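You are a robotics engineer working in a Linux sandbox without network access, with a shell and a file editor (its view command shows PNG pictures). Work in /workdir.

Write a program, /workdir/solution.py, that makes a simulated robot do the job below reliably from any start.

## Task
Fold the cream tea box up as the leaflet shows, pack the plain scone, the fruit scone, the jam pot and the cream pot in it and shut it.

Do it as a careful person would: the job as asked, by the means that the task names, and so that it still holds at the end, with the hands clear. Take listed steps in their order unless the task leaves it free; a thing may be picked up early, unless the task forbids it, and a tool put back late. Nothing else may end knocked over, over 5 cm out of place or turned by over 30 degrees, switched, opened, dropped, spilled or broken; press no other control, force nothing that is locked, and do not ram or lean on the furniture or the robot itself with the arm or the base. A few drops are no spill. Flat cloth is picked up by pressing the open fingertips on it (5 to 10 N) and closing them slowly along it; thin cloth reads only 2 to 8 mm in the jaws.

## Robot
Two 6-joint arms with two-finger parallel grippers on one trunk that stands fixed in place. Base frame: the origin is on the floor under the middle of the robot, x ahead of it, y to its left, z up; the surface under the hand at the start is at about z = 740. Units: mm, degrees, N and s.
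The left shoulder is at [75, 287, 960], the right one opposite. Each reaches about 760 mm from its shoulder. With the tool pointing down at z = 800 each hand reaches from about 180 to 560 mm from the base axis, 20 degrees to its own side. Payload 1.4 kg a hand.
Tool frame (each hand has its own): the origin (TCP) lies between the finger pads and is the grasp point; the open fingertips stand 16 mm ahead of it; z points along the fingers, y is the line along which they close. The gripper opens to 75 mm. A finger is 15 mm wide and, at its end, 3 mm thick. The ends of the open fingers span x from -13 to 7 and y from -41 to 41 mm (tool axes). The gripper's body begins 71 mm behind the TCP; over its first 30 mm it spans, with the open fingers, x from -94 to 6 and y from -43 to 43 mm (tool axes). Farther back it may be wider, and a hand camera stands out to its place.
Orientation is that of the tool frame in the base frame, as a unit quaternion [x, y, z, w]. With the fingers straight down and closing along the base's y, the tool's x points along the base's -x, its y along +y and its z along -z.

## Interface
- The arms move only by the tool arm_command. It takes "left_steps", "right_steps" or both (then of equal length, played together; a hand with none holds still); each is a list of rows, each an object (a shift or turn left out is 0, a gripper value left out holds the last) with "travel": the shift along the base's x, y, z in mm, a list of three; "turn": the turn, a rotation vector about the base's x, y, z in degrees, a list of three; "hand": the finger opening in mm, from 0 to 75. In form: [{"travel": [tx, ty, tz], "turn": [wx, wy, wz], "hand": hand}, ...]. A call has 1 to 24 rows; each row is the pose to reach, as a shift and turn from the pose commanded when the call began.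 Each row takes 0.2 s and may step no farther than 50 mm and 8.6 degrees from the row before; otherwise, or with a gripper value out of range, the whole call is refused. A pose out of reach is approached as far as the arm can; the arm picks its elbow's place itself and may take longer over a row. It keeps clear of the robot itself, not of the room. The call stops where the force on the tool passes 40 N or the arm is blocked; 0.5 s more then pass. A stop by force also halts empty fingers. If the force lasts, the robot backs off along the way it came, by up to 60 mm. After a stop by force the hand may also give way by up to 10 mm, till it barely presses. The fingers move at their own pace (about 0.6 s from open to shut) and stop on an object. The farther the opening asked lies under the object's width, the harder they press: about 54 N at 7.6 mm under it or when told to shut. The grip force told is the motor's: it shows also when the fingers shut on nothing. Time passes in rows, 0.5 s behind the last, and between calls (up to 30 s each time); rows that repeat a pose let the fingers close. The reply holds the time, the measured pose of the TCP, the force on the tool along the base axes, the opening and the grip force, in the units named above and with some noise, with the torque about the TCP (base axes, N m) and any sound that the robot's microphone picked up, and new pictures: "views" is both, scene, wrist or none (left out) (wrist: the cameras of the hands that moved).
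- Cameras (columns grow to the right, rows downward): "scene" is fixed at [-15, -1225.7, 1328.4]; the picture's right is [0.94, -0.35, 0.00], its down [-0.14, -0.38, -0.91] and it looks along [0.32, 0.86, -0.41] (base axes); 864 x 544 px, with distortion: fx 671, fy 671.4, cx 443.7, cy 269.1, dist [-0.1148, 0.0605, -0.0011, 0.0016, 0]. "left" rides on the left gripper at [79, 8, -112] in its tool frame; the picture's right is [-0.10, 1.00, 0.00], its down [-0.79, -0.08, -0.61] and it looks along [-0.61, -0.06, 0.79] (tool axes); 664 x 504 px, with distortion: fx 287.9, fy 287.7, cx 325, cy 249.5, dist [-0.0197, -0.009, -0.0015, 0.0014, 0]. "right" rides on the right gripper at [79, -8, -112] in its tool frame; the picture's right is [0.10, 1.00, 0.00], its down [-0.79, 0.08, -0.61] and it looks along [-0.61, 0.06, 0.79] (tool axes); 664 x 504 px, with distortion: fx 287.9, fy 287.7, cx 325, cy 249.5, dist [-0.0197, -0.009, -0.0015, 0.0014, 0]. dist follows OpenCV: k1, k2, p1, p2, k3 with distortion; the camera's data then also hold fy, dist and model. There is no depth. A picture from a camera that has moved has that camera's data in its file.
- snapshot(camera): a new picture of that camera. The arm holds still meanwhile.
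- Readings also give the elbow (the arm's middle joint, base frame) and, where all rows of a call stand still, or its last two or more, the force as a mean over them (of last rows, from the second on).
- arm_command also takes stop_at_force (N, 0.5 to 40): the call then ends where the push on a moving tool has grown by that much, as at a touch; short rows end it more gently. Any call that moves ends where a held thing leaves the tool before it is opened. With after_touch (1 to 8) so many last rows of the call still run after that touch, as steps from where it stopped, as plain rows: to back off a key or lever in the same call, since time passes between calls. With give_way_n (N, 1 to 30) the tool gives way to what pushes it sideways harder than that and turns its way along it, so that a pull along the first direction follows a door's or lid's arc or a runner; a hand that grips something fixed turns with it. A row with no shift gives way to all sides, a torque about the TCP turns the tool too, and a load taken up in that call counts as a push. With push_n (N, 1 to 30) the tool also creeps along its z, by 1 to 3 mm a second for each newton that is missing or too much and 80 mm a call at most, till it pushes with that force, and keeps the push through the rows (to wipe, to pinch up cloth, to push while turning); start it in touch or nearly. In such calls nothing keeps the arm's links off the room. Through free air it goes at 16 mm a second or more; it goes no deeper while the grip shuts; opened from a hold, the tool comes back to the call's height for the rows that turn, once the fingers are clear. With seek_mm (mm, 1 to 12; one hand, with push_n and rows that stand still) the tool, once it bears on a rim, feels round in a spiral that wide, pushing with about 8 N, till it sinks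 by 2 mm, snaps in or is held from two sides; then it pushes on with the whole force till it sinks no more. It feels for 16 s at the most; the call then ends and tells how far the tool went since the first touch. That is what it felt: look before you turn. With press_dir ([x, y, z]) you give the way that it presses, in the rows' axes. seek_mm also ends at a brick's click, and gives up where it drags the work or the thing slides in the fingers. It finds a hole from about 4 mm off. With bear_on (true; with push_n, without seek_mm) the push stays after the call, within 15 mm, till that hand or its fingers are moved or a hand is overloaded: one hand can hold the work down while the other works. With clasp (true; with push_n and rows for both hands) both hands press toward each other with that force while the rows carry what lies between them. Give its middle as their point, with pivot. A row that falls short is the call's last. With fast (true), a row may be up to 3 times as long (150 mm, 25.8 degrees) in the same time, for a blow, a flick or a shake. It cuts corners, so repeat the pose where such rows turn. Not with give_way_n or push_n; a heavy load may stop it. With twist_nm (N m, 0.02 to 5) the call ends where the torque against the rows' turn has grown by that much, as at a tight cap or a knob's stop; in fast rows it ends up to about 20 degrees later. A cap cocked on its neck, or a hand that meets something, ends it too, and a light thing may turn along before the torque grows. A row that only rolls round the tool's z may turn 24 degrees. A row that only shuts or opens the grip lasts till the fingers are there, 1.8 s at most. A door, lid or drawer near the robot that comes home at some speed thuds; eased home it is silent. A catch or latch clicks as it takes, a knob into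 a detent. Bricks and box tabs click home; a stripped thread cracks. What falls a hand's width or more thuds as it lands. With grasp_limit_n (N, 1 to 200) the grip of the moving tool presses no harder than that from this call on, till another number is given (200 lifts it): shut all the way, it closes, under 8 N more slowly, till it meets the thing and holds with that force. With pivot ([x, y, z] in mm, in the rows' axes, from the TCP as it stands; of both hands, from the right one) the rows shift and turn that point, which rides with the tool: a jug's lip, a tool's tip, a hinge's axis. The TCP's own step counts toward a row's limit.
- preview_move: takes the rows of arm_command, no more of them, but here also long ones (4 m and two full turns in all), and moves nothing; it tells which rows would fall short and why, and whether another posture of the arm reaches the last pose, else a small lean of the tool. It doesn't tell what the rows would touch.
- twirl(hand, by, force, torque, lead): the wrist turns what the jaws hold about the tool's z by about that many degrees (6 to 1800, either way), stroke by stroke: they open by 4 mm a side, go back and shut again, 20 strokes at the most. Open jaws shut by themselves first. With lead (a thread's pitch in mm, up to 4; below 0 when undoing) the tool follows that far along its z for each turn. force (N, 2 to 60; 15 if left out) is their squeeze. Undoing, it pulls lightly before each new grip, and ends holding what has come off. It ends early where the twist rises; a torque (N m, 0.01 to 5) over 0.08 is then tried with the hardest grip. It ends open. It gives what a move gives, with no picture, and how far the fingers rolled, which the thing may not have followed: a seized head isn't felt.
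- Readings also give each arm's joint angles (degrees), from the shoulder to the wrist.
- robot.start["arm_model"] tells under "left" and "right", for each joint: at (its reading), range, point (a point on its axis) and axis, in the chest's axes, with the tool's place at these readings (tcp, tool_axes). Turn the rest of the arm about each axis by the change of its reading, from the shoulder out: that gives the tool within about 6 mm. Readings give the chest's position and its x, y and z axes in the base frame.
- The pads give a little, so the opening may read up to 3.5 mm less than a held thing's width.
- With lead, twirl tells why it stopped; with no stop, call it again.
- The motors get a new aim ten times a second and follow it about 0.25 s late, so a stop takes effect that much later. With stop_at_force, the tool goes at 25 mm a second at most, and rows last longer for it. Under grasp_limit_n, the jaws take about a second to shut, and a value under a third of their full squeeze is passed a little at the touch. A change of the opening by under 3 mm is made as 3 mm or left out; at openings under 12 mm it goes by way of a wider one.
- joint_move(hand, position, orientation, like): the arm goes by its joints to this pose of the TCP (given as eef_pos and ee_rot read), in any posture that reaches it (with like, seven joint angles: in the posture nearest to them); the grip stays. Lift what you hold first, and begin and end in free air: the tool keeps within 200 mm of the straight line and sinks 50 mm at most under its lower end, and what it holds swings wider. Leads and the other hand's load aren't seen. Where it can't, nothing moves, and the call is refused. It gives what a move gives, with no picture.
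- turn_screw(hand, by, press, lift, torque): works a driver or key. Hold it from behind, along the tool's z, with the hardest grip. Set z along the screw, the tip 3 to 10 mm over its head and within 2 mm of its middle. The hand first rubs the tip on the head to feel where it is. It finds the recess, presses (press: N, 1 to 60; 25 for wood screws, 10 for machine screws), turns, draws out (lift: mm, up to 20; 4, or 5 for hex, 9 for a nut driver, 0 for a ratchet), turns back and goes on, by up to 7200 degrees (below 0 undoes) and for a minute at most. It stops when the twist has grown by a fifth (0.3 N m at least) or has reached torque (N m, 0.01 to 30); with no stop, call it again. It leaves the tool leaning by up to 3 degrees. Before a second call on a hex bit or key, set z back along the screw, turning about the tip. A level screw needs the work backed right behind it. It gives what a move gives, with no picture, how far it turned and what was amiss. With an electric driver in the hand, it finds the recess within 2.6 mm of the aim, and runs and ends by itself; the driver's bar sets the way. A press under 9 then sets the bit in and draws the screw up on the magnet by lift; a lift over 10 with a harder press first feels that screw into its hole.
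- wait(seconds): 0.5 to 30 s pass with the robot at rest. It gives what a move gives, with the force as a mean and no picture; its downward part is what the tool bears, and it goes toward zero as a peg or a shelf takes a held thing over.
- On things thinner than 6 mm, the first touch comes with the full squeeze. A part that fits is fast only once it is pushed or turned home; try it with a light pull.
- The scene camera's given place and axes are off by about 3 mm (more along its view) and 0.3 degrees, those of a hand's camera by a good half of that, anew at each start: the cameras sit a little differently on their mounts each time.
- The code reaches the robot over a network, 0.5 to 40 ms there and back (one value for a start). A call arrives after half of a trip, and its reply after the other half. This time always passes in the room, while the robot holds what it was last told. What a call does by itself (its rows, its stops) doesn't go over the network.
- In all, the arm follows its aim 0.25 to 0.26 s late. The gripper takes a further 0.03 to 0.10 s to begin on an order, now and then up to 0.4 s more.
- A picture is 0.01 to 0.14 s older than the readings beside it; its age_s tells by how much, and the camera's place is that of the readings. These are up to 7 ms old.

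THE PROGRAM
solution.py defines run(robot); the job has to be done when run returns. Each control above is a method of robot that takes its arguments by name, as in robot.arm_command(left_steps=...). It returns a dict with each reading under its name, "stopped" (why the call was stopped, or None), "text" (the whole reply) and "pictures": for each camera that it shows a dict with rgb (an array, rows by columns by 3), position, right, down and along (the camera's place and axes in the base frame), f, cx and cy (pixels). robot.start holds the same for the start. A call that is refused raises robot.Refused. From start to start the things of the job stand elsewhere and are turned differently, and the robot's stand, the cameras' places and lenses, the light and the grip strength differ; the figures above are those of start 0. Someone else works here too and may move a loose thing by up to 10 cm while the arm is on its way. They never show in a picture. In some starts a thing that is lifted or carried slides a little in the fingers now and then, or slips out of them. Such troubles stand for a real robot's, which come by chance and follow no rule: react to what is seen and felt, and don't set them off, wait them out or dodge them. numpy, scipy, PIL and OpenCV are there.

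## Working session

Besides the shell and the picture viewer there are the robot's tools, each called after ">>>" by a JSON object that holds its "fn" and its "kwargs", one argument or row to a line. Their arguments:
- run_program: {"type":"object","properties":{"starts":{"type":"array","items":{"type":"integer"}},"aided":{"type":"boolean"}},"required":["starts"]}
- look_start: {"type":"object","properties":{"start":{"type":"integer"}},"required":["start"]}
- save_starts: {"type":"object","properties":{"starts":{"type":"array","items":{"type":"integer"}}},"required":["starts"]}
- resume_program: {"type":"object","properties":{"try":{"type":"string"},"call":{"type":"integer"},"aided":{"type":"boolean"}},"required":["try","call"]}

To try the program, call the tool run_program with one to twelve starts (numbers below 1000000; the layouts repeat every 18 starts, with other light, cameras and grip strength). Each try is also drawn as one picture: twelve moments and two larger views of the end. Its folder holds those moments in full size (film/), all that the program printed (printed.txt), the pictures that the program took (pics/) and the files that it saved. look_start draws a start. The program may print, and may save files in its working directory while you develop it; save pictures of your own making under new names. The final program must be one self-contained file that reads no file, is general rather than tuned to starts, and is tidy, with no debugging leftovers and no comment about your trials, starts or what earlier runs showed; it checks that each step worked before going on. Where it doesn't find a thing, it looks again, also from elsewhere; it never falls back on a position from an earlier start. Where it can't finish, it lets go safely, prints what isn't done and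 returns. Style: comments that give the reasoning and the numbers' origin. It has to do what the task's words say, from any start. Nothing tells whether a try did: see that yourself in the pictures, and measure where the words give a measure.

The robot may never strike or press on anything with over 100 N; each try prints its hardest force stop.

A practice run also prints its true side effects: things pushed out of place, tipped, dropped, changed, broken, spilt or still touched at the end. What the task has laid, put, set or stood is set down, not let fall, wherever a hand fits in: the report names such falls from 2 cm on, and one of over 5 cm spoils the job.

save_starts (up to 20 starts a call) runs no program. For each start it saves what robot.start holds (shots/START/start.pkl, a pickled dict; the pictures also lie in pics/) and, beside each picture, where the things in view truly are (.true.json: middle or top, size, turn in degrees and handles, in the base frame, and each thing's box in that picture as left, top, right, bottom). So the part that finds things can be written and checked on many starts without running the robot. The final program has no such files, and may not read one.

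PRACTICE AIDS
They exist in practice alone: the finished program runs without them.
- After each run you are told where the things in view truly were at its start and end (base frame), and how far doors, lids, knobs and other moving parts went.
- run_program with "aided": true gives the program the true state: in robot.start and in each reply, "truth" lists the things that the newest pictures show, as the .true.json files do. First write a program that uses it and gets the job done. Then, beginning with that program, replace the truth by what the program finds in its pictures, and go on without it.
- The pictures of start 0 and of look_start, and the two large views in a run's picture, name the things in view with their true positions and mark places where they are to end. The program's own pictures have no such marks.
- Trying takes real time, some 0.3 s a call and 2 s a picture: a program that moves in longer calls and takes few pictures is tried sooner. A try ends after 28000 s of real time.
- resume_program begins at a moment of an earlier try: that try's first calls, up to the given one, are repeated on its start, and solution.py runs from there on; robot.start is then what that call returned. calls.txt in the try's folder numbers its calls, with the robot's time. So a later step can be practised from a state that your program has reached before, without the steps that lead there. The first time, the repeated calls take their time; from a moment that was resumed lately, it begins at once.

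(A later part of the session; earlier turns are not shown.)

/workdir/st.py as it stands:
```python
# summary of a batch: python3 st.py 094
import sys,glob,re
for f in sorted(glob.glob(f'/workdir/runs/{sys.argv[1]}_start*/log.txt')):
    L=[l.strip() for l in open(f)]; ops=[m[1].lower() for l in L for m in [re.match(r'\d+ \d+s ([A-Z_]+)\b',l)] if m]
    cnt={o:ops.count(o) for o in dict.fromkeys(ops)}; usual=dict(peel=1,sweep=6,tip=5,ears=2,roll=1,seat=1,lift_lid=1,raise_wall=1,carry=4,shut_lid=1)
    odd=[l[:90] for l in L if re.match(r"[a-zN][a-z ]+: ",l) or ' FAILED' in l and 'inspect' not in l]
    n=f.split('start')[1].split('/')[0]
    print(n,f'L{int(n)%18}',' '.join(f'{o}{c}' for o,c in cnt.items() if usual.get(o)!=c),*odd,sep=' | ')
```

>>> {"fn": "run_program", "kwargs": {
  "starts": [198,199,208,211,212,215,200,205,203,202,209,213],
  "aided": true
}}

```text
start 198: the program ran to its end; ended at 921 s after 513 calls; force stops 0; side effects: none; picture: runs/102_start198/film.png
truly, at the start (base frame, mm): cream tea box middle [443.0, 8.0, 741.0], turned 176.0 degrees; plain scone middle [447.0, 347.0, 760.0], turned 157.0 degrees; cream tea box inside top [442.0, 6.0, 743.0], turned 176.0 degrees; fruit scone middle [530.0, 312.0, 760.0], turned -163.0 degrees; jam pot middle [465.0, -460.0, 760.0], turned 110.0 degrees; cream pot middle [380.0, -490.0, 759.0], turned 110.0 degrees; cream tea box right front ear middle [344.0, 127.0, 741.0], turned to -0.0 degrees (shut 90.0, open 0.0); cream tea box right side middle [337.0, 15.0, 741.0], turned to 0.0 degrees (shut 90.0, open 0.0); preserves tray middle [422.0, -475.0, 745.0], turned 110.0 degrees; cream tea box front wall middle [450.0, 118.0, 741.0], turned to -0.0 degrees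 (shut 90.0, open 0.0); cream tea box wall top middle [451.0, 143.0, 741.0], turned to 0.0 degrees (shut 90.0, open 0.0); cream tea box inner wall middle [453.0, 168.0, 741.0], turned to 0.0 degrees (shut 90.0, open 0.0); cream tea box right back ear middle [330.0, -95.0, 741.0], turned to 0.0 degrees (shut 90.0, open 0.0); cream tea box left front ear middle [555.0, 114.0, 741.0], turned to -0.0 degrees (shut 90.0, open 0.0); cream tea box back wall middle [436.0, -103.0, 741.0], turned to -0.0 degrees (shut 90.0, open 0.0); cream tea box lid flap middle [423.0, -309.0, 741.0], turned to 0.0 degrees (shut 90.0, open 0.0)
truly, at the end (base frame, mm): cream tea box inside top [398.0, 28.0, 743.0], turned 178.0 degrees; cream tea box wall top middle [401.0, 116.0, 785.0], turned to 88.6 degrees (shut 90.0, open 0.0); cream tea box right side middle [314.0, 32.0, 763.0], turned to 89.6 degrees (shut 90.0, open 0.0); cream tea box right lid wing middle [319.0, 27.0, 765.0], turned to 89.8 degrees (shut 90.0, open 0.0); cream tea box lid middle [398.0, 23.0, 781.0], turned to 95.0 degrees (shut 90.0, open 0.0); cream tea box inner wall middle [401.0, 112.0, 764.0], turned to 90.5 degrees (shut 90.0, open 0.0); cream tea box front wall middle [401.0, 119.0, 763.0], turned to 89.3 degrees (shut 90.0, open 0.0); cream tea box lid flap middle [401.0, 108.0, 761.0], turned to 84.5 degrees (shut 90.0, open 0.0); cream tea box right back ear middle [336.0, -54.0, 763.0], turned to 89.3 degrees (shut 90.0, open 0.0); cream tea box back wall middle [396.0, -60.0, 763.0], turned to 87.2 degrees (shut 90.0, open 0.0); cream tea box left side middle [482.0, 28.0, 763.0], turned to 90.6 degrees (shut 90.0, open 0.0); scone tray middle [488.0, 329.0, 745.0], turned -113.0 degrees; preserves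 tray middle [422.0, -475.0, 745.0], turned 110.0 degrees; box leaflet middle [702.0, -88.0, 873.0], turned -92.0 degrees
truly, parts that move: cream tea box right front ear turns from 90 (shut) to 0 (open) degrees: -0 at the start, -30.1 to 139.4 on the way, 89.5 at the end; cream tea box right side turns from 90 (shut) to 0 (open) degrees: 0 at the start, -0.1 to 147.1 on the way, 89.6 at the end; cream tea box front wall turns from 90 (shut) to 0 (open) degrees: -0 at the start, -0.1 to 90 on the way, 89.3 at the end; cream tea box wall top turns from 90 (shut) to 0 (open) degrees: 0 at the start, -0.2 to 97.6 on the way, 88.6 at the end; cream tea box inner wall turns from 90 (shut) to 0 (open) degrees: 0 at the start, 0 to 110.7 on the way, 90.5 at the end; cream tea box right back ear turns from 90 (shut) to 0 (open) degrees: 0 at the start, -30.1 to 148.4 on the way, 89.3 at the end; cream tea box left front ear turns from 90 (shut) to 0 (open) degrees: -0 at the start, -26.7 to 145.1 on the way, 89.6 at the end; cream tea box back wall turns from 90 (shut) to 0 (open) degrees: -0 at the start, -25.9 to 90.8 on the way, 87.2 at the end
done

start 199: the program ran to its end; ended at 938 s after 535 calls; force stops 0; side effects: none; picture: runs/102_start199/film.png
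truly, at the start (base frame, mm): cream tea box middle [393.0, 63.0, 741.0], turned 176.0 degrees; plain scone middle [462.0, 432.0, 760.0], turned 13.0 degrees; cream tea box inside top [393.0, 61.0, 743.0], turned 176.0 degrees; fruit scone middle [375.0, 412.0, 760.0], turned 53.0 degrees; jam pot middle [516.0, -422.0, 760.0], turned 15.0 degrees; cream pot middle [492.0, -335.0, 759.0], turned 15.0 degrees; cream tea box right front ear middle [296.0, 183.0, 741.0], turned to -0.0 degrees (shut 90.0, open 0.0); cream tea box right side middle [288.0, 71.0, 741.0], turned to 0.0 degrees (shut 90.0, open 0.0); cream tea box front wall middle [401.0, 173.0, 741.0], turned to -0.0 degrees (shut 90.0, open 0.0); cream tea box wall top middle [403.0, 198.0, 741.0], turned to 0.0 degrees (shut 90.0, open 0.0); cream tea box inner wall middle [405.0, 223.0, 741.0], turned to 0.0 degrees (shut 90.0, open 0.0); cream tea box right back ear middle [280.0, -39.0, 741.0], turned to 0.0 degrees (shut 90.0, open 0.0); cream tea box left front ear middle [507.0, 168.0, 741.0], turned to -0.0 degrees (shut 90.0, open 0.0); cream tea box lid flap middle [370.0, -253.0, 741.0], turned to 0.0 degrees (shut 90.0, open 0.0); cream tea box back wall middle [385.0, -48.0, 741.0], turned to -0.0 degrees (shut 90.0, open 0.0); cream tea box left side middle [499.0, 55.0, 741.0], turned to 0.0 degrees (shut 90.0, open 0.0)
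truly, at the end (base frame, mm): cream tea box inside top [386.0, 47.0, 743.0], turned 177.0 degrees; cream tea box wall top middle [391.0, 134.0, 785.0], turned to 88.3 degrees (shut 90.0, open 0.0); cream tea box right side middle [302.0, 53.0, 763.0], turned to 89.7 degrees (shut 90.0, open 0.0); cream tea box right lid wing middle [306.0, 48.0, 765.0], turned to 90.1 degrees (shut 90.0, open 0.0); cream tea box lid middle [386.0, 41.0, 781.0], turned to 95.0 degrees (shut 90.0, open 0.0); cream tea box inner wall middle [391.0, 130.0, 764.0], turned to 90.8 degrees (shut 90.0, open 0.0); cream tea box right back ear middle [321.0, -34.0, 763.0], turned to 89.3 degrees (shut 90.0, open 0.0); cream tea box front wall middle [391.0, 138.0, 763.0], turned to 89.3 degrees (shut 90.0, open 0.0); cream tea box lid flap middle [390.0, 126.0, 761.0], turned to 84.6 degrees (shut 90.0, open 0.0); cream tea box back wall middle [381.0, -42.0, 763.0], turned to 87.2 degrees (shut 90.0, open 0.0); cream tea box left side middle [470.0, 44.0, 763.0], turned to 89.6 degrees (shut 90.0, open 0.0); preserves tray middle [504.0, -378.0, 745.0], turned 15.0 degrees; scone tray middle [419.0, 422.0, 745.0], turned 103.0 degrees
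truly, parts that move: cream tea box right front ear turns from 90 (shut) to 0 (open) degrees: -0 at the start, -27.9 to 142.3 on the way, 89.5 at the end; cream tea box right side turns from 90 (shut) to 0 (open) degrees: 0 at the start, 0 to 146.5 on the way, 89.7 at the end; cream tea box front wall turns from 90 (shut) to 0 (open) degrees: -0 at the start, -0.1 to 90.3 on the way, 89.3 at the end; cream tea box wall top turns from 90 (shut) to 0 (open) degrees: 0 at the start, 0 to 97.6 on the way, 88.3 at the end; cream tea box inner wall turns from 90 (shut) to 0 (open) degrees: 0 at the start, 0 to 108.1 on the way, 90.8 at the end; cream tea box right back ear turns from 90 (shut) to 0 (open) degrees: 0 at the start, -27.9 to 149.1 on the way, 89.3 at the end; cream tea box left front ear turns from 90 (shut) to 0 (open) degrees: -0 at the start, -27.9 to 144.4 on the way, 89.5 at the end; cream tea box lid flap turns from 90 (shut) to 0 (open) degrees: 0 at the start, 0 to 123.1 on the way, 84.6 at the end
done

start 208: the program ran to its end; ended at 885 s after 492 calls; force stops 0; side effects: none; picture: runs/102_start208/film.png
truly, at the start (base frame, mm): cream tea box middle [447.0, 31.0, 741.0], turned 159.0 degrees; plain scone middle [517.0, 343.0, 760.0], turned 10.0 degrees; cream tea box inside top [446.0, 30.0, 743.0], turned 159.0 degrees; fruit scone middle [428.0, 327.0, 760.0], turned 50.0 degrees; jam pot middle [393.0, -477.0, 760.0], turned -13.0 degrees; cream pot middle [413.0, -389.0, 759.0], turned -13.0 degrees; cream tea box right side middle [348.0, 70.0, 741.0], turned to 0.0 degrees (shut 90.0, open 0.0); cream tea box lid middle [368.0, -170.0, 741.0], turned to 0.0 degrees (shut 90.0, open 0.0); cream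 tea box lid flap middle [331.0, -264.0, 741.0], turned to 0.0 degrees (shut 90.0, open 0.0); cream tea box right lid wing middle [277.0, -138.0, 741.0], turned to 0.0 degrees (shut 90.0, open 0.0); cream tea box right front ear middle [390.0, 175.0, 741.0], turned to -0.0 degrees (shut 90.0, open 0.0); cream tea box left lid wing middle [456.0, -208.0, 741.0], turned to 0.0 degrees (shut 90.0, open 0.0); cream tea box right back ear middle [308.0, -33.0, 741.0], turned to 0.0 degrees (shut 90.0, open 0.0); cream tea box back wall middle [406.0, -72.0, 741.0], turned to -0.0 degrees (shut 90.0, open 0.0); cream tea box front wall middle [487.0, 134.0, 741.0], turned to -0.0 degrees (shut 90.0, open 0.0); cream tea box wall top middle [496.0, 157.0, 741.0], turned to 0.0 degrees (shut 90.0, open 0.0)
truly, at the end (base frame, mm): cream tea box inside top [390.0, 41.0, 743.0], turned 179.0 degrees; cream tea box wall top middle [390.0, 129.0, 785.0], turned to 88.4 degrees (shut 90.0, open 0.0); cream tea box right side middle [305.0, 44.0, 763.0], turned to 89.6 degrees (shut 90.0, open 0.0); cream tea box right lid wing middle [310.0, 39.0, 765.0], turned to 90.0 degrees (shut 90.0, open 0.0); cream tea box lid middle [390.0, 36.0, 781.0], turned to 95.0 degrees (shut 90.0, open 0.0); cream tea box right back ear middle [329.0, -43.0, 763.0], turned to 89.3 degrees (shut 90.0, open 0.0); cream tea box inner wall middle [390.0, 125.0, 764.0], turned to 90.6 degrees (shut 90.0, open 0.0); cream tea box front wall middle [390.0, 132.0, 763.0], turned to 89.3 degrees (shut 90.0, open 0.0); cream tea box lid flap middle [390.0, 120.0, 761.0], turned to 84.5 degrees (shut 90.0, open 0.0); cream tea box back wall middle [389.0, -47.0, 763.0], turned to 87.2 degrees (shut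 90.0, open 0.0); cream tea box left side middle [473.0, 42.0, 763.0], turned to 90.4 degrees (shut 90.0, open 0.0); scone tray middle [472.0, 335.0, 745.0], turned 100.0 degrees; preserves tray middle [403.0, -433.0, 745.0], turned -13.0 degrees; box leaflet middle [700.0, 15.0, 873.0], turned -91.0 degrees
truly, parts that move: cream tea box right side turns from 90 (shut) to 0 (open) degrees: 0 at the start, -0.1 to 146.9 on the way, 89.6 at the end; cream tea box lid turns from 90 (shut) to 0 (open) degrees: 0 at the start, -8.2 to 95.1 on the way, 95 at the end; cream tea box lid flap turns from 90 (shut) to 0 (open) degrees: 0 at the start, 0 to 119.5 on the way, 84.5 at the end; cream tea box right lid wing turns from 90 (shut) to 0 (open) degrees: 0 at the start, -0.1 to 153.6 on the way, 90 at the end; cream tea box right front ear turns from 90 (shut) to 0 (open) degrees: -0 at the start, -29.5 to 141.1 on the way, 89.5 at the end; cream tea box left lid wing turns from 90 (shut) to 0 (open) degrees: 0 at the start, 0 to 154 on the way, 90.3 at the end; cream tea box right back ear turns from 90 (shut) to 0 (open) degrees: 0 at the start, -29.5 to 155.4 on the way, 89.3 at the end; cream tea box back wall turns from 90 (shut) to 0 (open) degrees: -0 at the start, -26.9 to 90.7 on the way, 87.2 at the end
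done

start 211: the program ran to its end; ended at 898 s after 507 calls; force stops 0; side effects: none; picture: runs/102_start211/film.png
truly, at the start (base frame, mm): cream tea box middle [374.0, 17.0, 741.0], turned 174.0 degrees; plain scone middle [545.0, 281.0, 760.0], turned -9.0 degrees; cream tea box inside top [374.0, 15.0, 743.0], turned 174.0 degrees; fruit scone middle [456.0, 295.0, 760.0], turned 31.0 degrees; jam pot middle [455.0, -515.0, 760.0], turned 11.0 degrees; cream pot middle [438.0, -426.0, 759.0], turned 11.0 degrees; cream tea box right side middle [269.0, 29.0, 741.0], turned to 0.0 degrees (shut 90.0, open 0.0); cream tea box right front ear middle [281.0, 141.0, 741.0], turned to -0.0 degrees (shut 90.0, open 0.0); cream tea box right lid wing middle [254.0, -190.0, 741.0], turned to 0.0 degrees (shut 90.0, open 0.0); cream tea box lid middle [350.0, -198.0, 741.0], turned to 0.0 degrees (shut 90.0, open 0.0); cream tea box right back ear middle [257.0, -81.0, 741.0], turned to 0.0 degrees (shut 90.0, open 0.0); cream tea box back wall middle [362.0, -93.0, 741.0], turned to -0.0 degrees (shut 90.0, open 0.0); cream tea box front wall middle [386.0, 127.0, 741.0], turned to -0.0 degrees (shut 90.0, open 0.0); cream tea box wall top middle [389.0, 152.0, 741.0], turned to -0.0 degrees (shut 90.0, open 0.0); cream tea box inner wall middle [391.0, 176.0, 741.0], turned to 0.0 degrees (shut 90.0, open 0.0); cream tea box lid flap middle [339.0, -298.0, 741.0], turned to 0.0 degrees (shut 90.0, open 0.0)
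truly, at the end (base frame, mm): cream tea box middle [393.0, 41.0, 741.0], turned 176.0 degrees; cream tea box inside top [393.0, 39.0, 743.0], turned 176.0 degrees; cream tea box wall top middle [400.0, 127.0, 785.0], turned to 88.9 degrees (shut 90.0, open 0.0); cream tea box right side middle [309.0, 47.0, 763.0], turned to 89.7 degrees (shut 90.0, open 0.0); cream tea box right lid wing middle [314.0, 42.0, 765.0], turned to 90.1 degrees (shut 90.0, open 0.0); cream tea box lid middle [393.0, 34.0, 781.0], turned to 95.0 degrees (shut 90.0, open 0.0); cream tea box inner wall middle [399.0, 123.0, 763.0], turned to 90.2 degrees (shut 90.0, open 0.0); cream tea box right back ear middle [328.0, -41.0, 763.0], turned to 89.3 degrees (shut 90.0, open 0.0); cream tea box front wall middle [400.0, 130.0, 763.0], turned to 89.3 degrees (shut 90.0, open 0.0); cream tea box lid flap middle [399.0, 118.0, 761.0], turned to 84.6 degrees (shut 90.0, open 0.0); cream tea box back wall middle [387.0, -49.0, 763.0], turned to 87.2 degrees (shut 90.0, open 0.0); cream tea box left side middle [477.0, 35.0, 763.0], turned to 89.9 degrees (shut 90.0, open 0.0); scone tray middle [501.0, 288.0, 745.0], turned 81.0 degrees; box leaflet middle [690.0, -36.0, 873.0], turned -89.0 degrees; preserves tray middle [447.0, -471.0, 745.0], turned 11.0 degrees
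truly, parts that move: cream tea box right side turns from 90 (shut) to 0 (open) degrees: 0 at the start, -0.1 to 146.6 on the way, 89.7 at the end; cream tea box right front ear turns from 90 (shut) to 0 (open) degrees: -0 at the start, -27.9 to 142.5 on the way, 89.5 at the end; cream tea box right lid wing turns from 90 (shut) to 0 (open) degrees: 0 at the start, 0 to 159.6 on the way, 90.1 at the end; cream tea box lid turns from 90 (shut) to 0 (open) degrees: 0 at the start, -8.6 to 95.1 on the way, 95 at the end; cream tea box right back ear turns from 90 (shut) to 0 (open) degrees: 0 at the start, -27.9 to 148.8 on the way, 89.3 at the end; cream tea box back wall turns from 90 (shut) to 0 (open) degrees: -0 at the start, -26.2 to 90.8 on the way, 87.2 at the end; cream tea box front wall turns from 90 (shut) to 0 (open) degrees: -0 at the start, -0.1 to 90.1 on the way, 89.3 at the end; cream tea box wall top turns from 90 (shut) to 0 (open) degrees: -0 at the start, -0.2 to 97.6 on the way, 88.9 at the end
done

start 212: the program ran to its end; ended at 935 s after 536 calls; force stops 0; side effects: none; picture: runs/102_start212/film.png
truly, at the start (base frame, mm): cream tea box middle [387.0, 86.0, 741.0], turned 155.0 degrees; plain scone middle [335.0, 439.0, 760.0], turned -108.0 degrees; cream tea box inside top [386.0, 84.0, 743.0], turned 155.0 degrees; fruit scone middle [362.0, 524.0, 760.0], turned -68.0 degrees; jam pot middle [491.0, -340.0, 760.0], turned 63.0 degrees; cream pot middle [411.0, -299.0, 759.0], turned 63.0 degrees; cream tea box right front ear middle [339.0, 232.0, 741.0], turned to -0.0 degrees (shut 90.0, open 0.0); preserves tray middle [451.0, -320.0, 745.0], turned 63.0 degrees; cream tea box right side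 middle [291.0, 130.0, 741.0], turned to 0.0 degrees (shut 90.0, open 0.0); cream tea box front wall middle [434.0, 186.0, 741.0], turned to -0.0 degrees (shut 90.0, open 0.0); cream tea box wall top middle [444.0, 209.0, 741.0], turned to 0.0 degrees (shut 90.0, open 0.0); cream tea box inner wall middle [454.0, 231.0, 741.0], turned to 0.0 degrees (shut 90.0, open 0.0); cream tea box right back ear middle [245.0, 30.0, 741.0], turned to 0.0 degrees (shut 90.0, open 0.0); cream tea box left front ear middle [530.0, 144.0, 741.0], turned to -0.0 degrees (shut 90.0, open 0.0); cream tea box back wall middle [340.0, -15.0, 741.0], turned to -0.0 degrees (shut 90.0, open 0.0); cream tea box left side middle [483.0, 41.0, 741.0], turned to 0.0 degrees (shut 90.0, open 0.0)
truly, at the end (base frame, mm): cream tea box inside top [385.0, 102.0, 743.0], turned -179.0 degrees; cream tea box wall top middle [384.0, 189.0, 785.0], turned to 88.8 degrees (shut 90.0, open 0.0); cream tea box right side middle [301.0, 102.0, 763.0], turned to 89.7 degrees (shut 90.0, open 0.0); cream tea box right lid wing middle [306.0, 97.0, 765.0], turned to 90.2 degrees (shut 90.0, open 0.0); cream tea box lid middle [386.0, 96.0, 781.0], turned to 95.0 degrees (shut 90.0, open 0.0); cream tea box inner wall middle [384.0, 186.0, 763.0], turned to 90.2 degrees (shut 90.0, open 0.0); cream tea box front wall middle [384.0, 193.0, 763.0], turned to 89.3 degrees (shut 90.0, open 0.0); cream tea box lid flap middle [384.0, 181.0, 761.0], turned to 84.6 degrees (shut 90.0, open 0.0); cream tea box right back ear middle [327.0, 16.0, 763.0], turned to 89.3 degrees (shut 90.0, open 0.0); cream tea box back wall middle [387.0, 13.0, 763.0], turned to 87.2 degrees (shut 90.0, open 0.0); cream tea box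 left side middle [469.0, 105.0, 763.0], turned to 90.3 degrees (shut 90.0, open 0.0); preserves tray middle [467.0, -325.0, 745.0], turned 58.0 degrees; box leaflet middle [668.0, 121.0, 873.0], turned -99.0 degrees; scone tray middle [349.0, 482.0, 745.0], turned -18.0 degrees
truly, parts that move: cream tea box right front ear turns from 90 (shut) to 0 (open) degrees: -0 at the start, -24.4 to 141 on the way, 89.5 at the end; cream tea box right side turns from 90 (shut) to 0 (open) degrees: 0 at the start, 0 to 144.8 on the way, 89.7 at the end; cream tea box front wall turns from 90 (shut) to 0 (open) degrees: -0 at the start, -0.1 to 90.5 on the way, 89.3 at the end; cream tea box wall top turns from 90 (shut) to 0 (open) degrees: 0 at the start, -0.3 to 97.6 on the way, 88.8 at the end; cream tea box inner wall turns from 90 (shut) to 0 (open) degrees: 0 at the start, 0 to 108.9 on the way, 90.2 at the end; cream tea box right back ear turns from 90 (shut) to 0 (open) degrees: 0 at the start, -24.4 to 146.2 on the way, 89.3 at the end; cream tea box left front ear turns from 90 (shut) to 0 (open) degrees: -0 at the start, -28 to 145.3 on the way, 89.5 at the end; cream tea box back wall turns from 90 (shut) to 0 (open) degrees: -0 at the start, -24.4 to 90.8 on the way, 87.2 at the end
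done

start 215: the program ran to its end; ended at 1026 s after 1337 calls; force stops 0; side effects: none; picture: runs/102_start215/film.png
truly, at the start (base frame, mm): cream tea box middle [371.0, 101.0, 741.0], turned -174.0 degrees; plain scone middle [483.0, 448.0, 760.0], turned 44.0 degrees; cream tea box inside top [371.0, 99.0, 743.0], turned -174.0 degrees; fruit scone middle [419.0, 386.0, 760.0], turned 84.0 degrees; jam pot middle [398.0, -328.0, 760.0], turned 144.0 degrees; cream pot middle [344.0, -401.0, 759.0], turned 144.0 degrees; cream tea box right back ear middle [276.0, -19.0, 741.0], turned to 0.0 degrees (shut 90.0, open 0.0); cream tea box right lid wing middle [296.0, -127.0, 741.0], turned to 0.0 degrees (shut 90.0, open 0.0); cream tea box lid middle [392.0, -115.0, 741.0], turned to 0.0 degrees (shut 90.0, open 0.0); cream tea box back wall middle [381.0, -10.0, 741.0], turned to -0.0 degrees (shut 90.0, open 0.0); cream tea box right side middle [266.0, 90.0, 741.0], turned to 0.0 degrees (shut 90.0, open 0.0); cream tea box lid flap middle [401.0, -215.0, 741.0], turned to 0.0 degrees (shut 90.0, open 0.0); scone tray middle [451.0, 417.0, 745.0], turned 134.0 degrees; cream tea box left lid wing middle [487.0, -108.0, 741.0], turned to 0.0 degrees (shut 90.0, open 0.0); cream tea box left back ear middle [486.0, 1.0, 741.0], turned to 0.0 degrees (shut 90.0, open 0.0); cream tea box inner wall middle [355.0, 260.0, 741.0], turned to 0.0 degrees (shut 90.0, open 0.0)
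truly, at the end (base frame, mm): cream tea box middle [420.0, -112.0, 741.0], turned 132.0 degrees; plain scone middle [410.0, 52.0, 755.0], turned -21.0 degrees; cream tea box inside top [418.0, -114.0, 743.0], turned 132.0 degrees; fruit scone middle [428.0, -66.0, 758.0], turned -15.0 degrees; jam pot middle [418.0, -161.0, 758.0], turned 107.0 degrees; cream pot middle [343.0, -396.0, 759.0], turned 144.0 degrees; cream tea box lid flap middle [211.0, -300.0, 855.0], turned to 49.3 degrees (shut 90.0, open 0.0); cream tea box left lid wing middle [326.0, -303.0, 815.0], turned to 89.6 degrees (shut 90.0, open 0.0); cream tea box lid middle [269.0, -248.0, 799.0], turned to 3.3 degrees (shut 90.0, open 0.0); cream tea box right lid wing middle [220.0, -185.0, 815.0], turned to 90.2 degrees (shut 90.0, open 0.0); cream tea box right side middle [363.0, -50.0, 763.0], turned to 89.1 degrees (shut 90.0, open 0.0); cream tea box right back ear middle [315.0, -126.0, 763.0], turned to 87.9 degrees (shut 90.0, open 0.0); cream tea box back wall middle [339.0, -185.0, 751.0], turned to 24.8 degrees (shut 90.0, open 0.0); cream tea box left back ear middle [397.0, -213.0, 763.0], turned to 94.1 degrees (shut 90.0, open 0.0); preserves tray middle [369.0, -360.0, 745.0], turned 144.0 degrees; cream tea box right front ear middle [445.0, -13.0, 763.0], turned to 89.5 degrees (shut 90.0, open 0.0)
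truly, parts that move: cream tea box right back ear turns from 90 (shut) to 0 (open) degrees: 0 at the start, -35 to 149.1 on the way, 87.9 at the end; cream tea box right lid wing turns from 90 (shut) to 0 (open) degrees: 0 at the start, -0.1 to 157.1 on the way, 90.2 at the end; cream tea box lid turns from 90 (shut) to 0 (open) degrees: 0 at the start, -8.3 to 17.9 on the way, 3.3 at the end; cream tea box back wall turns from 90 (shut) to 0 (open) degrees: -0 at the start, -26.7 to 39 on the way, 24.8 at the end; cream tea box right side turns from 90 (shut) to 0 (open) degrees: 0 at the start, 0 to 148.2 on the way, 89.1 at the end; cream tea box lid flap turns from 90 (shut) to 0 (open) degrees: 0 at the start, 0 to 101.5 on the way, 49.3 at the end; cream tea box left lid wing turns from 90 (shut) to 0 (open) degrees: 0 at the start, 0 to 150.6 on the way, 89.6 at the end; cream tea box left back ear turns from 90 (shut) to 0 (open) degrees: 0 at the start, -31.3 to 159.4 on the way, 94.1 at the end
done

start 200: the program ran to its end; ended at 993 s after 569 calls; force stops 0; side effects: none; picture: runs/102_start200/film.png
truly, at the start (base frame, mm): cream tea box middle [457.0, 111.0, 741.0], turned 142.0 degrees; plain scone middle [541.0, 491.0, 760.0], turned 151.0 degrees; cream tea box inside top [456.0, 109.0, 743.0], turned 142.0 degrees; fruit scone middle [619.0, 447.0, 760.0], turned -169.0 degrees; jam pot middle [561.0, -283.0, 760.0], turned 177.0 degrees; cream pot middle [556.0, -373.0, 759.0], turned 177.0 degrees; cream tea box lid flap middle [264.0, -140.0, 741.0], turned to 0.0 degrees (shut 90.0, open 0.0); preserves tray middle [558.0, -328.0, 745.0], turned 177.0 degrees; cream tea box left lid wing middle [400.0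, -121.0, 741.0], turned to 0.0 degrees (shut 90.0, open 0.0); cream tea box right front ear middle [443.0, 265.0, 741.0], turned to 0.0 degrees (shut 90.0, open 0.0); cream tea box lid middle [325.0, -60.0, 741.0], turned to -0.0 degrees (shut 90.0, open 0.0); cream tea box right side middle [374.0, 175.0, 741.0], turned to 0.0 degrees (shut 90.0, open 0.0); scone tray middle [580.0, 469.0, 745.0], turned -119.0 degrees
truly, at the end (base frame, mm): cream tea box middle [385.0, 37.0, 741.0], turned 178.0 degrees; cream tea box inside top [385.0, 36.0, 743.0], turned 178.0 degrees; cream tea box wall top middle [387.0, 123.0, 785.0], turned to 88.3 degrees (shut 90.0, open 0.0); cream tea box right lid wing middle [305.0, 35.0, 765.0], turned to 89.9 degrees (shut 90.0, open 0.0); cream tea box right side middle [301.0, 40.0, 763.0], turned to 89.7 degrees (shut 90.0, open 0.0); cream tea box lid middle [385.0, 30.0, 781.0], turned to 95.0 degrees (shut 90.0, open 0.0); cream tea box inner wall middle [387.0, 119.0, 764.0], turned to 90.8 degrees (shut 90.0, open 0.0); cream tea box front wall middle [387.0, 127.0, 763.0], turned to 89.3 degrees (shut 90.0, open 0.0); cream tea box lid flap middle [387.0, 115.0, 761.0], turned to 84.6 degrees (shut 90.0, open 0.0); cream tea box right back ear middle [323.0, -47.0, 763.0], turned to 89.3 degrees (shut 90.0, open 0.0); cream tea box back wall middle [383.0, -53.0, 763.0], turned to 87.2 degrees (shut 90.0, open 0.0); cream tea box left side middle [469.0, 35.0, 763.0], turned to 90.6 degrees (shut 90.0, open 0.0); preserves tray middle [559.0, -342.0, 745.0], turned -180.0 degrees
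truly, parts that move: cream tea box lid flap turns from 90 (shut) to 0 (open) degrees: 0 at the start, 0 to 122.3 on the way, 84.6 at the end; cream tea box left lid wing turns from 90 (shut) to 0 (open) degrees: 0 at the start, 0 to 163.1 on the way, 97.7 at the end; cream tea box right front ear turns from 90 (shut) to 0 (open) degrees: 0 at the start, -28.9 to 138.3 on the way, 89.5 at the end; cream tea box lid turns from 90 (shut) to 0 (open) degrees: -0 at the start, -8.9 to 95 on the way, 95 at the end; cream tea box right side turns from 90 (shut) to 0 (open) degrees: 0 at the start, -1 to 146.8 on the way, 89.7 at the end; cream tea box right back ear turns from 90 (shut) to 0 (open) degrees: 0 at the start, -28.9 to 150 on the way, 89.3 at the end; cream tea box back wall turns from 90 (shut) to 0 (open) degrees: -0 at the start, -24.2 to 90.8 on the way, 87.2 at the end; cream tea box right lid wing turns from 90 (shut) to 0 (open) degrees: 0 at the start, 0 to 160.7 on the way, 89.9 at the end
done

start 205: the program ran to its end; ended at 991 s after 565 calls; force stops 0; side effects: none; picture: runs/102_start205/film.png
truly, at the start (base frame, mm): cream tea box middle [340.0, 103.0, 741.0], turned 167.0 degrees; plain scone middle [405.0, 417.0, 760.0], turned -111.0 degrees; cream tea box inside top [340.0, 101.0, 743.0], turned 167.0 degrees; fruit scone middle [437.0, 501.0, 760.0], turned -71.0 degrees; jam pot middle [389.0, -357.0, 760.0], turned -66.0 degrees; cream pot middle [471.0, -321.0, 759.0], turned -66.0 degrees; cream tea box right front ear middle [264.0, 237.0, 741.0], turned to -0.0 degrees (shut 90.0, open 0.0); cream tea box wall top middle [372.0, 235.0, 741.0], turned to 0.0 degrees (shut 90.0, open 0.0);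 cream tea box inner wall middle [378.0, 259.0, 741.0], turned to 0.0 degrees (shut 90.0, open 0.0); cream tea box front wall middle [366.0, 211.0, 741.0], turned to -0.0 degrees (shut 90.0, open 0.0); cream tea box lid middle [290.0, -107.0, 741.0], turned to 0.0 degrees (shut 90.0, open 0.0); cream tea box right side middle [238.0, 128.0, 741.0], turned to 0.0 degrees (shut 90.0, open 0.0); cream tea box right lid wing middle [196.0, -88.0, 741.0], turned to 0.0 degrees (shut 90.0, open 0.0); cream tea box back wall middle [314.0, -5.0, 741.0], turned to -0.0 degrees (shut 90.0, open 0.0); cream tea box right back ear middle [212.0, 21.0, 741.0], turned to 0.0 degrees (shut 90.0, open 0.0); cream tea box left front ear middle [469.0, 188.0, 741.0], turned to -0.0 degrees (shut 90.0, open 0.0)
truly, at the end (base frame, mm): cream tea box inside top [385.0, 56.0, 743.0], turned 174.0 degrees; cream tea box wall top middle [395.0, 144.0, 785.0], turned to 88.0 degrees (shut 90.0, open 0.0); cream tea box right side middle [301.0, 68.0, 763.0], turned to 89.8 degrees (shut 90.0, open 0.0); cream tea box right lid wing middle [306.0, 62.0, 765.0], turned to 90.8 degrees (shut 90.0, open 0.0); cream tea box lid middle [384.0, 51.0, 781.0], turned to 95.0 degrees (shut 90.0, open 0.0); cream tea box inner wall middle [394.0, 140.0, 764.0], turned to 91.0 degrees (shut 90.0, open 0.0); cream tea box front wall middle [395.0, 147.0, 763.0], turned to 89.3 degrees (shut 90.0, open 0.0); cream tea box lid flap middle [394.0, 135.0, 761.0], turned to 84.6 degrees (shut 90.0, open 0.0); cream tea box right back ear middle [316.0, -21.0, 763.0], turned to 89.3 degrees (shut 90.0, open 0.0); cream tea box back wall middle [375.0, -31.0, 763.0], turned to 87.2 degrees (shut 90.0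, open 0.0); cream tea box left side middle [468.0, 49.0, 763.0], turned to 90.1 degrees (shut 90.0, open 0.0); box leaflet middle [619.0, 97.0, 873.0], turned -95.0 degrees; preserves tray middle [430.0, -339.0, 745.0], turned -66.0 degrees; scone tray middle [421.0, 459.0, 745.0], turned -21.0 degrees
truly, parts that move: cream tea box right front ear turns from 90 (shut) to 0 (open) degrees: -0 at the start, -28.2 to 140.6 on the way, 89.5 at the end; cream tea box wall top turns from 90 (shut) to 0 (open) degrees: 0 at the start, 0 to 97.6 on the way, 88 at the end; cream tea box inner wall turns from 90 (shut) to 0 (open) degrees: 0 at the start, 0 to 110.8 on the way, 91 at the end; cream tea box front wall turns from 90 (shut) to 0 (open) degrees: -0 at the start, -0.2 to 90 on the way, 89.3 at the end; cream tea box lid turns from 90 (shut) to 0 (open) degrees: 0 at the start, -8.6 to 95 on the way, 95 at the end; cream tea box right side turns from 90 (shut) to 0 (open) degrees: 0 at the start, -0.1 to 146.6 on the way, 89.8 at the end; cream tea box right lid wing turns from 90 (shut) to 0 (open) degrees: 0 at the start, -0.1 to 156.2 on the way, 90.8 at the end; cream tea box back wall turns from 90 (shut) to 0 (open) degrees: -0 at the start, -24.6 to 90.8 on the way, 87.2 at the end
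done

start 203: the program ran to its end; ended at 938 s after 523 calls; force stops 0; side effects: none; picture: runs/102_start203/film.png
truly, at the start (base frame, mm): cream tea box middle [485.0, -126.0, 741.0], turned -176.0 degrees; plain scone middle [474.0, 262.0, 760.0], turned 147.0 degrees; cream tea box inside top [485.0, -128.0, 743.0], turned -176.0 degrees; fruit scone middle [550.0, 213.0, 760.0], turned -173.0 degrees; jam pot middle [330.0, -477.0, 760.0], turned -113.0 degrees; cream pot middle [413.0, -512.0, 759.0], turned -113.0 degrees; cream tea box right back ear middle [387.0, -242.0, 741.0], turned to 0.0 degrees (shut 90.0, open 0.0); cream tea box right lid wing middle [403.0, -351.0, 741.0], turned to 0.0 degrees (shut 90.0, open 0.0); cream tea box right side middle [379.0, -133.0, 741.0], turned to 0.0 degrees (shut 90.0, open 0.0); cream tea box back wall middle [492.0, -237.0, 741.0], turned to -0.0 degrees (shut 90.0, open 0.0); cream tea box lid middle [498.0, -342.0, 741.0], turned to 0.0 degrees (shut 90.0, open 0.0); preserves tray middle [372.0, -494.0, 745.0], turned -113.0 degrees; cream tea box right front ear middle [372.0, -20.0, 741.0], turned to -0.0 degrees (shut 90.0, open 0.0); scone tray middle [512.0, 237.0, 745.0], turned -123.0 degrees; cream tea box lid flap middle [505.0, -443.0, 741.0], turned to 0.0 degrees (shut 90.0, open 0.0); cream tea box left back ear middle [597.0, -229.0, 741.0], turned to 0.0 degrees (shut 90.0, open 0.0)
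truly, at the end (base frame, mm): cream tea box inside top [385.0, 22.0, 743.0], turned 179.0 degrees; cream tea box wall top middle [387.0, 110.0, 785.0], turned to 88.2 degrees (shut 90.0, open 0.0); cream tea box right side middle [301.0, 26.0, 763.0], turned to 89.6 degrees (shut 90.0, open 0.0); cream tea box right lid wing middle [305.0, 21.0, 765.0], turned to 90.0 degrees (shut 90.0, open 0.0); cream tea box lid middle [385.0, 17.0, 781.0], turned to 95.0 degrees (shut 90.0, open 0.0); cream tea box inner wall middle [387.0, 106.0, 764.0], turned to 90.9 degrees (shut 90.0, open 0.0); cream tea box front wall middle [387.0, 113.0, 763.0], turned to 89.3 degrees (shut 90.0, open 0.0); cream tea box lid flap middle [387.0, 102.0, 761.0], turned to 84.6 degrees (shut 90.0, open 0.0); cream tea box right back ear middle [323.0, -61.0, 763.0], turned to 89.3 degrees (shut 90.0, open 0.0); cream tea box back wall middle [383.0, -66.0, 763.0], turned to 87.2 degrees (shut 90.0, open 0.0); cream tea box left side middle [468.0, 22.0, 763.0], turned to 91.3 degrees (shut 90.0, open 0.0); scone tray middle [512.0, 237.0, 745.0], turned -123.0 degrees; preserves tray middle [372.0, -494.0, 745.0], turned -113.0 degrees; box leaflet middle [705.0, -105.0, 873.0], turned -86.0 degrees
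truly, parts that move: cream tea box right back ear turns from 90 (shut) to 0 (open) degrees: 0 at the start, -33.5 to 150.7 on the way, 89.3 at the end; cream tea box right lid wing turns from 90 (shut) to 0 (open) degrees: 0 at the start, 0 to 159 on the way, 90 at the end; cream tea box right side turns from 90 (shut) to 0 (open) degrees: 0 at the start, -0.1 to 147.8 on the way, 89.6 at the end; cream tea box back wall turns from 90 (shut) to 0 (open) degrees: -0 at the start, -25.1 to 90.9 on the way, 87.2 at the end; cream tea box lid turns from 90 (shut) to 0 (open) degrees: 0 at the start, -8.6 to 95 on the way, 95 at the end; cream tea box right front ear turns from 90 (shut) to 0 (open) degrees: -0 at the start, -33.5 to 139.8 on the way, 89.5 at the end; cream tea box lid flap turns from 90 (shut) to 0 (open) degrees: 0 at the start, 0 to 122.1 on the way, 84.6 at the end; cream tea box left back ear turns from 90 (shut) to 0 (open) degrees: 0 at the start, -27.9 to 159.5 on the way, 89.4 at the end
done

start 202: the program ran to its end; ended at 1043 s after 633 calls; force stops 0; side effects: none; picture: runs/102_start202/film.png
truly, at the start (base frame, mm): cream tea box middle [501.0, -10.0, 741.0], turned 169.0 degrees; plain scone middle [432.0, 343.0, 760.0], turned 156.0 degrees; cream tea box inside top [501.0, -12.0, 743.0], turned 169.0 degrees; fruit scone middle [514.0, 307.0, 760.0], turned -164.0 degrees; jam pot middle [502.0, -493.0, 760.0], turned -45.0 degrees; cream pot middle [565.0, -429.0, 759.0], turned -45.0 degrees; cream tea box right lid wing middle [366.0, -208.0, 741.0], turned to 0.0 degrees (shut 90.0, open 0.0); cream tea box right back ear middle [377.0, -99.0, 741.0], turned to 0.0 degrees (shut 90.0,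 open 0.0); cream tea box right front ear middle [419.0, 120.0, 741.0], turned to -0.0 degrees (shut 90.0, open 0.0); cream tea box lid middle [461.0, -223.0, 741.0], turned to 0.0 degrees (shut 90.0, open 0.0); cream tea box right side middle [398.0, 9.0, 741.0], turned to 0.0 degrees (shut 90.0, open 0.0); cream tea box back wall middle [481.0, -119.0, 741.0], turned to -0.0 degrees (shut 90.0, open 0.0); cream tea box lid flap middle [442.0, -322.0, 741.0], turned to 0.0 degrees (shut 90.0, open 0.0); cream tea box front wall middle [522.0, 98.0, 741.0], turned to -0.0 degrees (shut 90.0, open 0.0); cream tea box wall top middle [527.0, 123.0, 741.0], turned to 0.0 degrees (shut 90.0, open 0.0); cream tea box left lid wing middle [555.0, -244.0, 741.0], turned to 0.0 degrees (shut 90.0, open 0.0)
truly, at the end (base frame, mm): cream tea box inside top [386.0, 32.0, 743.0], turned 177.0 degrees; cream tea box wall top middle [391.0, 119.0, 785.0], turned to 88.6 degrees (shut 90.0, open 0.0); cream tea box right side middle [302.0, 38.0, 763.0], turned to 89.6 degrees (shut 90.0, open 0.0); cream tea box right lid wing middle [307.0, 33.0, 765.0], turned to 89.7 degrees (shut 90.0, open 0.0); cream tea box lid middle [386.0, 26.0, 781.0], turned to 95.0 degrees (shut 90.0, open 0.0); cream tea box inner wall middle [391.0, 115.0, 764.0], turned to 90.4 degrees (shut 90.0, open 0.0); cream tea box right back ear middle [322.0, -49.0, 763.0], turned to 89.3 degrees (shut 90.0, open 0.0); cream tea box front wall middle [391.0, 122.0, 763.0], turned to 89.3 degrees (shut 90.0, open 0.0); cream tea box lid flap middle [391.0, 111.0, 761.0], turned to 84.5 degrees (shut 90.0, open 0.0); cream tea box back wall middle [382.0, -57.0, 763.0], turned to 87.2 degrees (shut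 90.0, open 0.0); cream tea box left side middle [470.0, 29.0, 763.0], turned to 90.6 degrees (shut 90.0, open 0.0); scone tray middle [473.0, 325.0, 745.0], turned -114.0 degrees
truly, parts that move: cream tea box right lid wing turns from 90 (shut) to 0 (open) degrees: 0 at the start, 0 to 158.4 on the way, 89.7 at the end; cream tea box right back ear turns from 90 (shut) to 0 (open) degrees: 0 at the start, -29.5 to 150.8 on the way, 89.3 at the end; cream tea box right front ear turns from 90 (shut) to 0 (open) degrees: -0 at the start, -29.6 to 142 on the way, 89.5 at the end; cream tea box lid turns from 90 (shut) to 0 (open) degrees: 0 at the start, -8.2 to 95.1 on the way, 95 at the end; cream tea box right side turns from 90 (shut) to 0 (open) degrees: 0 at the start, -2.3 to 146.9 on the way, 89.6 at the end; cream tea box back wall turns from 90 (shut) to 0 (open) degrees: -0 at the start, -26.9 to 90.8 on the way, 87.2 at the end; cream tea box lid flap turns from 90 (shut) to 0 (open) degrees: 0 at the start, 0 to 123.3 on the way, 84.5 at the end; cream tea box front wall turns from 90 (shut) to 0 (open) degrees: -0 at the start, -0.1 to 90.1 on the way, 89.3 at the end
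done

start 209: the program ran to its end; ended at 1001 s after 567 calls; force stops 0; side effects: none; picture: runs/102_start209/film.png
truly, at the start (base frame, mm): cream tea box middle [479.0, 52.0, 741.0], turned 150.0 degrees; plain scone middle [481.0, 409.0, 760.0], turned -23.0 degrees; cream tea box inside top [478.0, 51.0, 743.0], turned 150.0 degrees; fruit scone middle [398.0, 444.0, 760.0], turned 17.0 degrees; jam pot middle [559.0, -417.0, 760.0], turned -17.0 degrees; cream pot middle [585.0, -331.0, 759.0], turned -17.0 degrees; cream tea box right side middle [388.0, 105.0, 741.0], turned to 0.0 degrees (shut 90.0, open 0.0); cream tea box right back ear middle [333.0, 10.0, 741.0], turned to 0.0 degrees (shut 90.0, open 0.0); cream tea box right front ear middle [445.0, 203.0, 741.0], turned to -0.0 degrees (shut 90.0, open 0.0); preserves tray middle [572.0, -374.0, 745.0], turned -17.0 degrees; cream tea box back wall middle [423.0, -44.0, 741.0], turned to -0.0 degrees (shut 90.0, open 0.0); cream tea box right lid wing middle [286.0, -88.0, 741.0], turned to 0.0 degrees (shut 90.0, open 0.0); cream tea box lid flap middle [319.0, -222.0, 741.0], turned to 0.0 degrees (shut 90.0, open 0.0); cream tea box front wall middle [535.0, 148.0, 741.0], turned to -0.0 degrees (shut 90.0, open 0.0); cream tea box wall top middle [548.0, 169.0, 741.0], turned to 0.0 degrees (shut 90.0, open 0.0); cream tea box inner wall middle [560.0, 190.0, 741.0], turned to 0.0 degrees (shut 90.0, open 0.0)
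truly, at the end (base frame, mm): cream tea box middle [390.0, 37.0, 741.0], turned 179.0 degrees; cream tea box inside top [390.0, 35.0, 743.0], turned 179.0 degrees; cream tea box wall top middle [392.0, 123.0, 785.0], turned to 89.2 degrees (shut 90.0, open 0.0); cream tea box right side middle [306.0, 39.0, 763.0], turned to 89.6 degrees (shut 90.0, open 0.0); cream tea box right lid wing middle [311.0, 34.0, 765.0], turned to 89.9 degrees (shut 90.0, open 0.0); cream tea box lid middle [390.0, 30.0, 781.0], turned to 95.0 degrees (shut 90.0, open 0.0); cream tea box inner wall middle [392.0, 119.0, 763.0], turned to 89.8 degrees (shut 90.0, open 0.0); cream tea box front wall middle [392.0, 126.0, 763.0], turned to 89.3 degrees (shut 90.0, open 0.0); cream tea box lid flap middle [392.0, 115.0, 761.0], turned to 84.6 degrees (shut 90.0, open 0.0); cream tea box right back ear middle [328.0, -48.0, 763.0], turned to 89.3 degrees (shut 90.0, open 0.0); cream tea box back wall middle [388.0, -53.0, 763.0], turned to 87.2 degrees (shut 90.0, open 0.0); cream tea box left side middle [474.0, 35.0, 763.0], turned to 90.4 degrees (shut 90.0, open 0.0); preserves tray middle [572.0, -374.0, 745.0], turned -17.0 degrees; scone tray middle [440.0, 427.0, 745.0], turned 67.0 degrees
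truly, parts that move: cream tea box right side turns from 90 (shut) to 0 (open) degrees: 0 at the start, -2.3 to 146.7 on the way, 89.6 at the end; cream tea box right back ear turns from 90 (shut) to 0 (open) degrees: 0 at the start, -28.6 to 149.7 on the way, 89.3 at the end; cream tea box right front ear turns from 90 (shut) to 0 (open) degrees: -0 at the start, -28.7 to 139.1 on the way, 89.5 at the end; cream tea box back wall turns from 90 (shut) to 0 (open) degrees: -0 at the start, -24.7 to 90.8 on the way, 87.2 at the end; cream tea box right lid wing turns from 90 (shut) to 0 (open) degrees: 0 at the start, 0 to 154 on the way, 89.9 at the end; cream tea box lid flap turns from 90 (shut) to 0 (open) degrees: 0 at the start, 0 to 123.4 on the way, 84.6 at the end; cream tea box front wall turns from 90 (shut) to 0 (open) degrees: -0 at the start, -0.1 to 90.2 on the way, 89.3 at the end; cream tea box wall top turns from 90 (shut) to 0 (open) degrees: 0 at the start, 0 to 97.6 on the way, 89.2 at the end
done

start 213: the program ran to its end; ended at 1184 s after 828 calls; force stops 4, the hardest at 45 N; side effects: none; picture: runs/102_start213/film.png
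truly, at the start (base frame, mm): cream tea box middle [349.0, 76.0, 741.0], turned -160.0 degrees; plain scone middle [282.0, 422.0, 760.0], turned 167.0 degrees; cream tea box inside top [350.0, 74.0, 743.0], turned -160.0 degrees; fruit scone middle [370.0, 402.0, 760.0], turned -153.0 degrees; jam pot middle [317.0, -351.0, 760.0], turned -123.0 degrees; cream pot middle [392.0, -400.0, 759.0], turned -123.0 degrees; cream tea box front wall middle [312.0, 180.0, 741.0], turned to -0.0 degrees (shut 90.0, open 0.0); cream tea box wall top middle [304.0, 203.0, 741.0], turned to 0.0 degrees (shut 90.0, open 0.0); cream tea box inner wall middle [296.0, 226.0, 741.0], turned to 0.0 degrees (shut 90.0, open 0.0); cream tea box left front ear middle [411.0, 217.0, 741.0], turned to -0.0 degrees (shut 90.0, open 0.0); preserves tray middle [354.0, -375.0, 745.0], turned -123.0 degrees; cream tea box left side middle [449.0, 111.0, 741.0], turned to 0.0 degrees (shut 90.0, open 0.0); cream tea box right front ear middle [212.0, 146.0, 741.0], turned to -0.0 degrees (shut 90.0, open 0.0); cream tea box right side middle [250.0, 40.0, 741.0], turned to 0.0 degrees (shut 90.0, open 0.0); scone tray middle [326.0, 412.0, 745.0], turned -103.0 degrees; cream tea box back wall middle [387.0, -29.0, 741.0], turned to -0.0 degrees (shut 90.0, open 0.0)
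truly, at the end (base frame, mm): cream tea box middle [408.0, -1.0, 741.0], turned 163.0 degrees; plain scone middle [479.0, 98.0, 755.0], turned 86.0 degrees; cream tea box inside top [408.0, -3.0, 743.0], turned 163.0 degrees; fruit scone middle [389.0, 35.0, 758.0], turned 128.0 degrees; jam pot middle [429.0, -43.0, 758.0], turned -118.0 degrees; cream pot middle [366.0, -24.0, 757.0], turned -113.0 degrees; cream tea box right side middle [327.0, 23.0, 763.0], turned to 89.2 degrees (shut 90.0, open 0.0); cream tea box lid flap middle [321.0, -294.0, 780.0], turned to 60.8 degrees (shut 90.0, open 0.0); cream tea box lid middle [347.0, -208.0, 754.0], turned to 2.6 degrees (shut 90.0, open 0.0); cream tea box right lid wing middle [270.0, -186.0, 771.0], turned to 90.1 degrees (shut 90.0, open 0.0); cream tea box left lid wing middle [423.0, -232.0, 771.0], turned to 88.2 degrees (shut 90.0, open 0.0); cream tea box wall top middle [433.0, 81.0, 785.0], turned to 87.7 degrees (shut 90.0, open 0.0); cream tea box right front ear middle [378.0, 97.0, 763.0], turned to 89.5 degrees (shut 90.0, open 0.0); cream tea box inner wall middle [432.0, 77.0, 764.0], turned to 91.3 degrees (shut 90.0, open 0.0); cream tea box right back ear middle [326.0, -67.0, 763.0], turned to 88.1 degrees (shut 90.0, open 0.0); cream tea box front wall middle [434.0, 84.0, 763.0], turned to 89.3 degrees (shut 90.0, open 0.0)
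truly, parts that move: cream tea box front wall turns from 90 (shut) to 0 (open) degrees: -0 at the start, -0.1 to 90.4 on the way, 89.3 at the end; cream tea box wall top turns from 90 (shut) to 0 (open) degrees: 0 at the start, 0 to 97.4 on the way, 87.7 at the end; cream tea box inner wall turns from 90 (shut) to 0 (open) degrees: 0 at the start, 0 to 111.6 on the way, 91.3 at the end; cream tea box left front ear turns from 90 (shut) to 0 (open) degrees: -0 at the start, -28.4 to 144 on the way, 89.6 at the end; cream tea box left side turns from 90 (shut) to 0 (open) degrees: 0 at the start, 0 to 146.7 on the way, 90.5 at the end; cream tea box right front ear turns from 90 (shut) to 0 (open) degrees: -0 at the start, -27.9 to 142.2 on the way, 89.5 at the end; cream tea box right side turns from 90 (shut) to 0 (open) degrees: 0 at the start, 0 to 146.4 on the way, 89.2 at the end; cream tea box back wall turns from 90 (shut) to 0 (open) degrees: -0 at the start, -26.3 to 43.2 on the way, 4.1 at the end
done
```

```bash
cd /workdir && python3 st.py 102 | cut -c1-900
```

```text
198 | L0 | slide2 nudge1
199 | L1 | slide1 haul2 nudge1 seat2 | seat the front wall: the left hand could not get there
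200 | L2 | slide1 haul5 nudge1
202 | L4 | slide1 haul4 nudge1
203 | L5 | slide2 nudge1 haul1
205 | L7 | slide2 haul3 nudge1
208 | L10 | slide2 sweep5 nudge1
209 | L11 | slide2 haul4 nudge1
211 | L13 | slide2 nudge1
212 | L14 | slide2 nudge1 haul2 | raise the far side: the right hand could not get there
213 | L15 | slide1 nudge1 roll2 haul1 raise_wall2 carry6 shut_lid4 | pack the plain scone: stopped in row 3 (left hand): the held thing left the tool; the comm | pack the jam pot: the jam pot has gone | pack the jam pot: the jam pot is not to be seen | pack the jam pot: the jam pot is not to be seen | pack the jam pot: the jam pot has gone | pack the jam pot: the jam pot is not to be seen | pack the jam pot: the jam pot is not to be seen | pack the jam pot: the jam pot is not to be seen | pack the food: could not pack the jam pot | shut the lid: stopped in row 7 (right hand): the force on the tool passed its limit at 40  | shut the lid: stopped in row 7 (right hand): the force on the tool passed its limit at 42  | shut the lid: stopped in row 7 (right hand): the force on the tool passed its limit at 40  | shut the lid: stopped in row 7 (right hand): the force on the tool passed its limit
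215 | L17 | slide1 nudge1 roll2 haul2 raise_wall6 carry14 | pack the jam pot: the jam pot has gone | pack the jam pot: the jam pot has gone | pack the jam pot: the jam pot has gone | pack the jam pot: stopped in row 4 (right hand): the held thing left the tool; the command | pack the cream pot: the cream pot is out of reach | pack the cream pot: the cream pot is out of reach | pack the cream pot: the cream pot is out of reach | pack the cream pot: the cream pot is out of reach | pack the cream pot: the cream pot is out of reach | pack the cream pot: the cream pot is out of reach | pack the cream pot: the cream pot is out of reach | pack the food: could not pack the cream pot | raise the back wall: no way for the arms | raise the back wall: no way for the arms | raise the back wall: no way for the arms | raise the back wall: no way for the arms | raise the back wall: no way for the arms |
```

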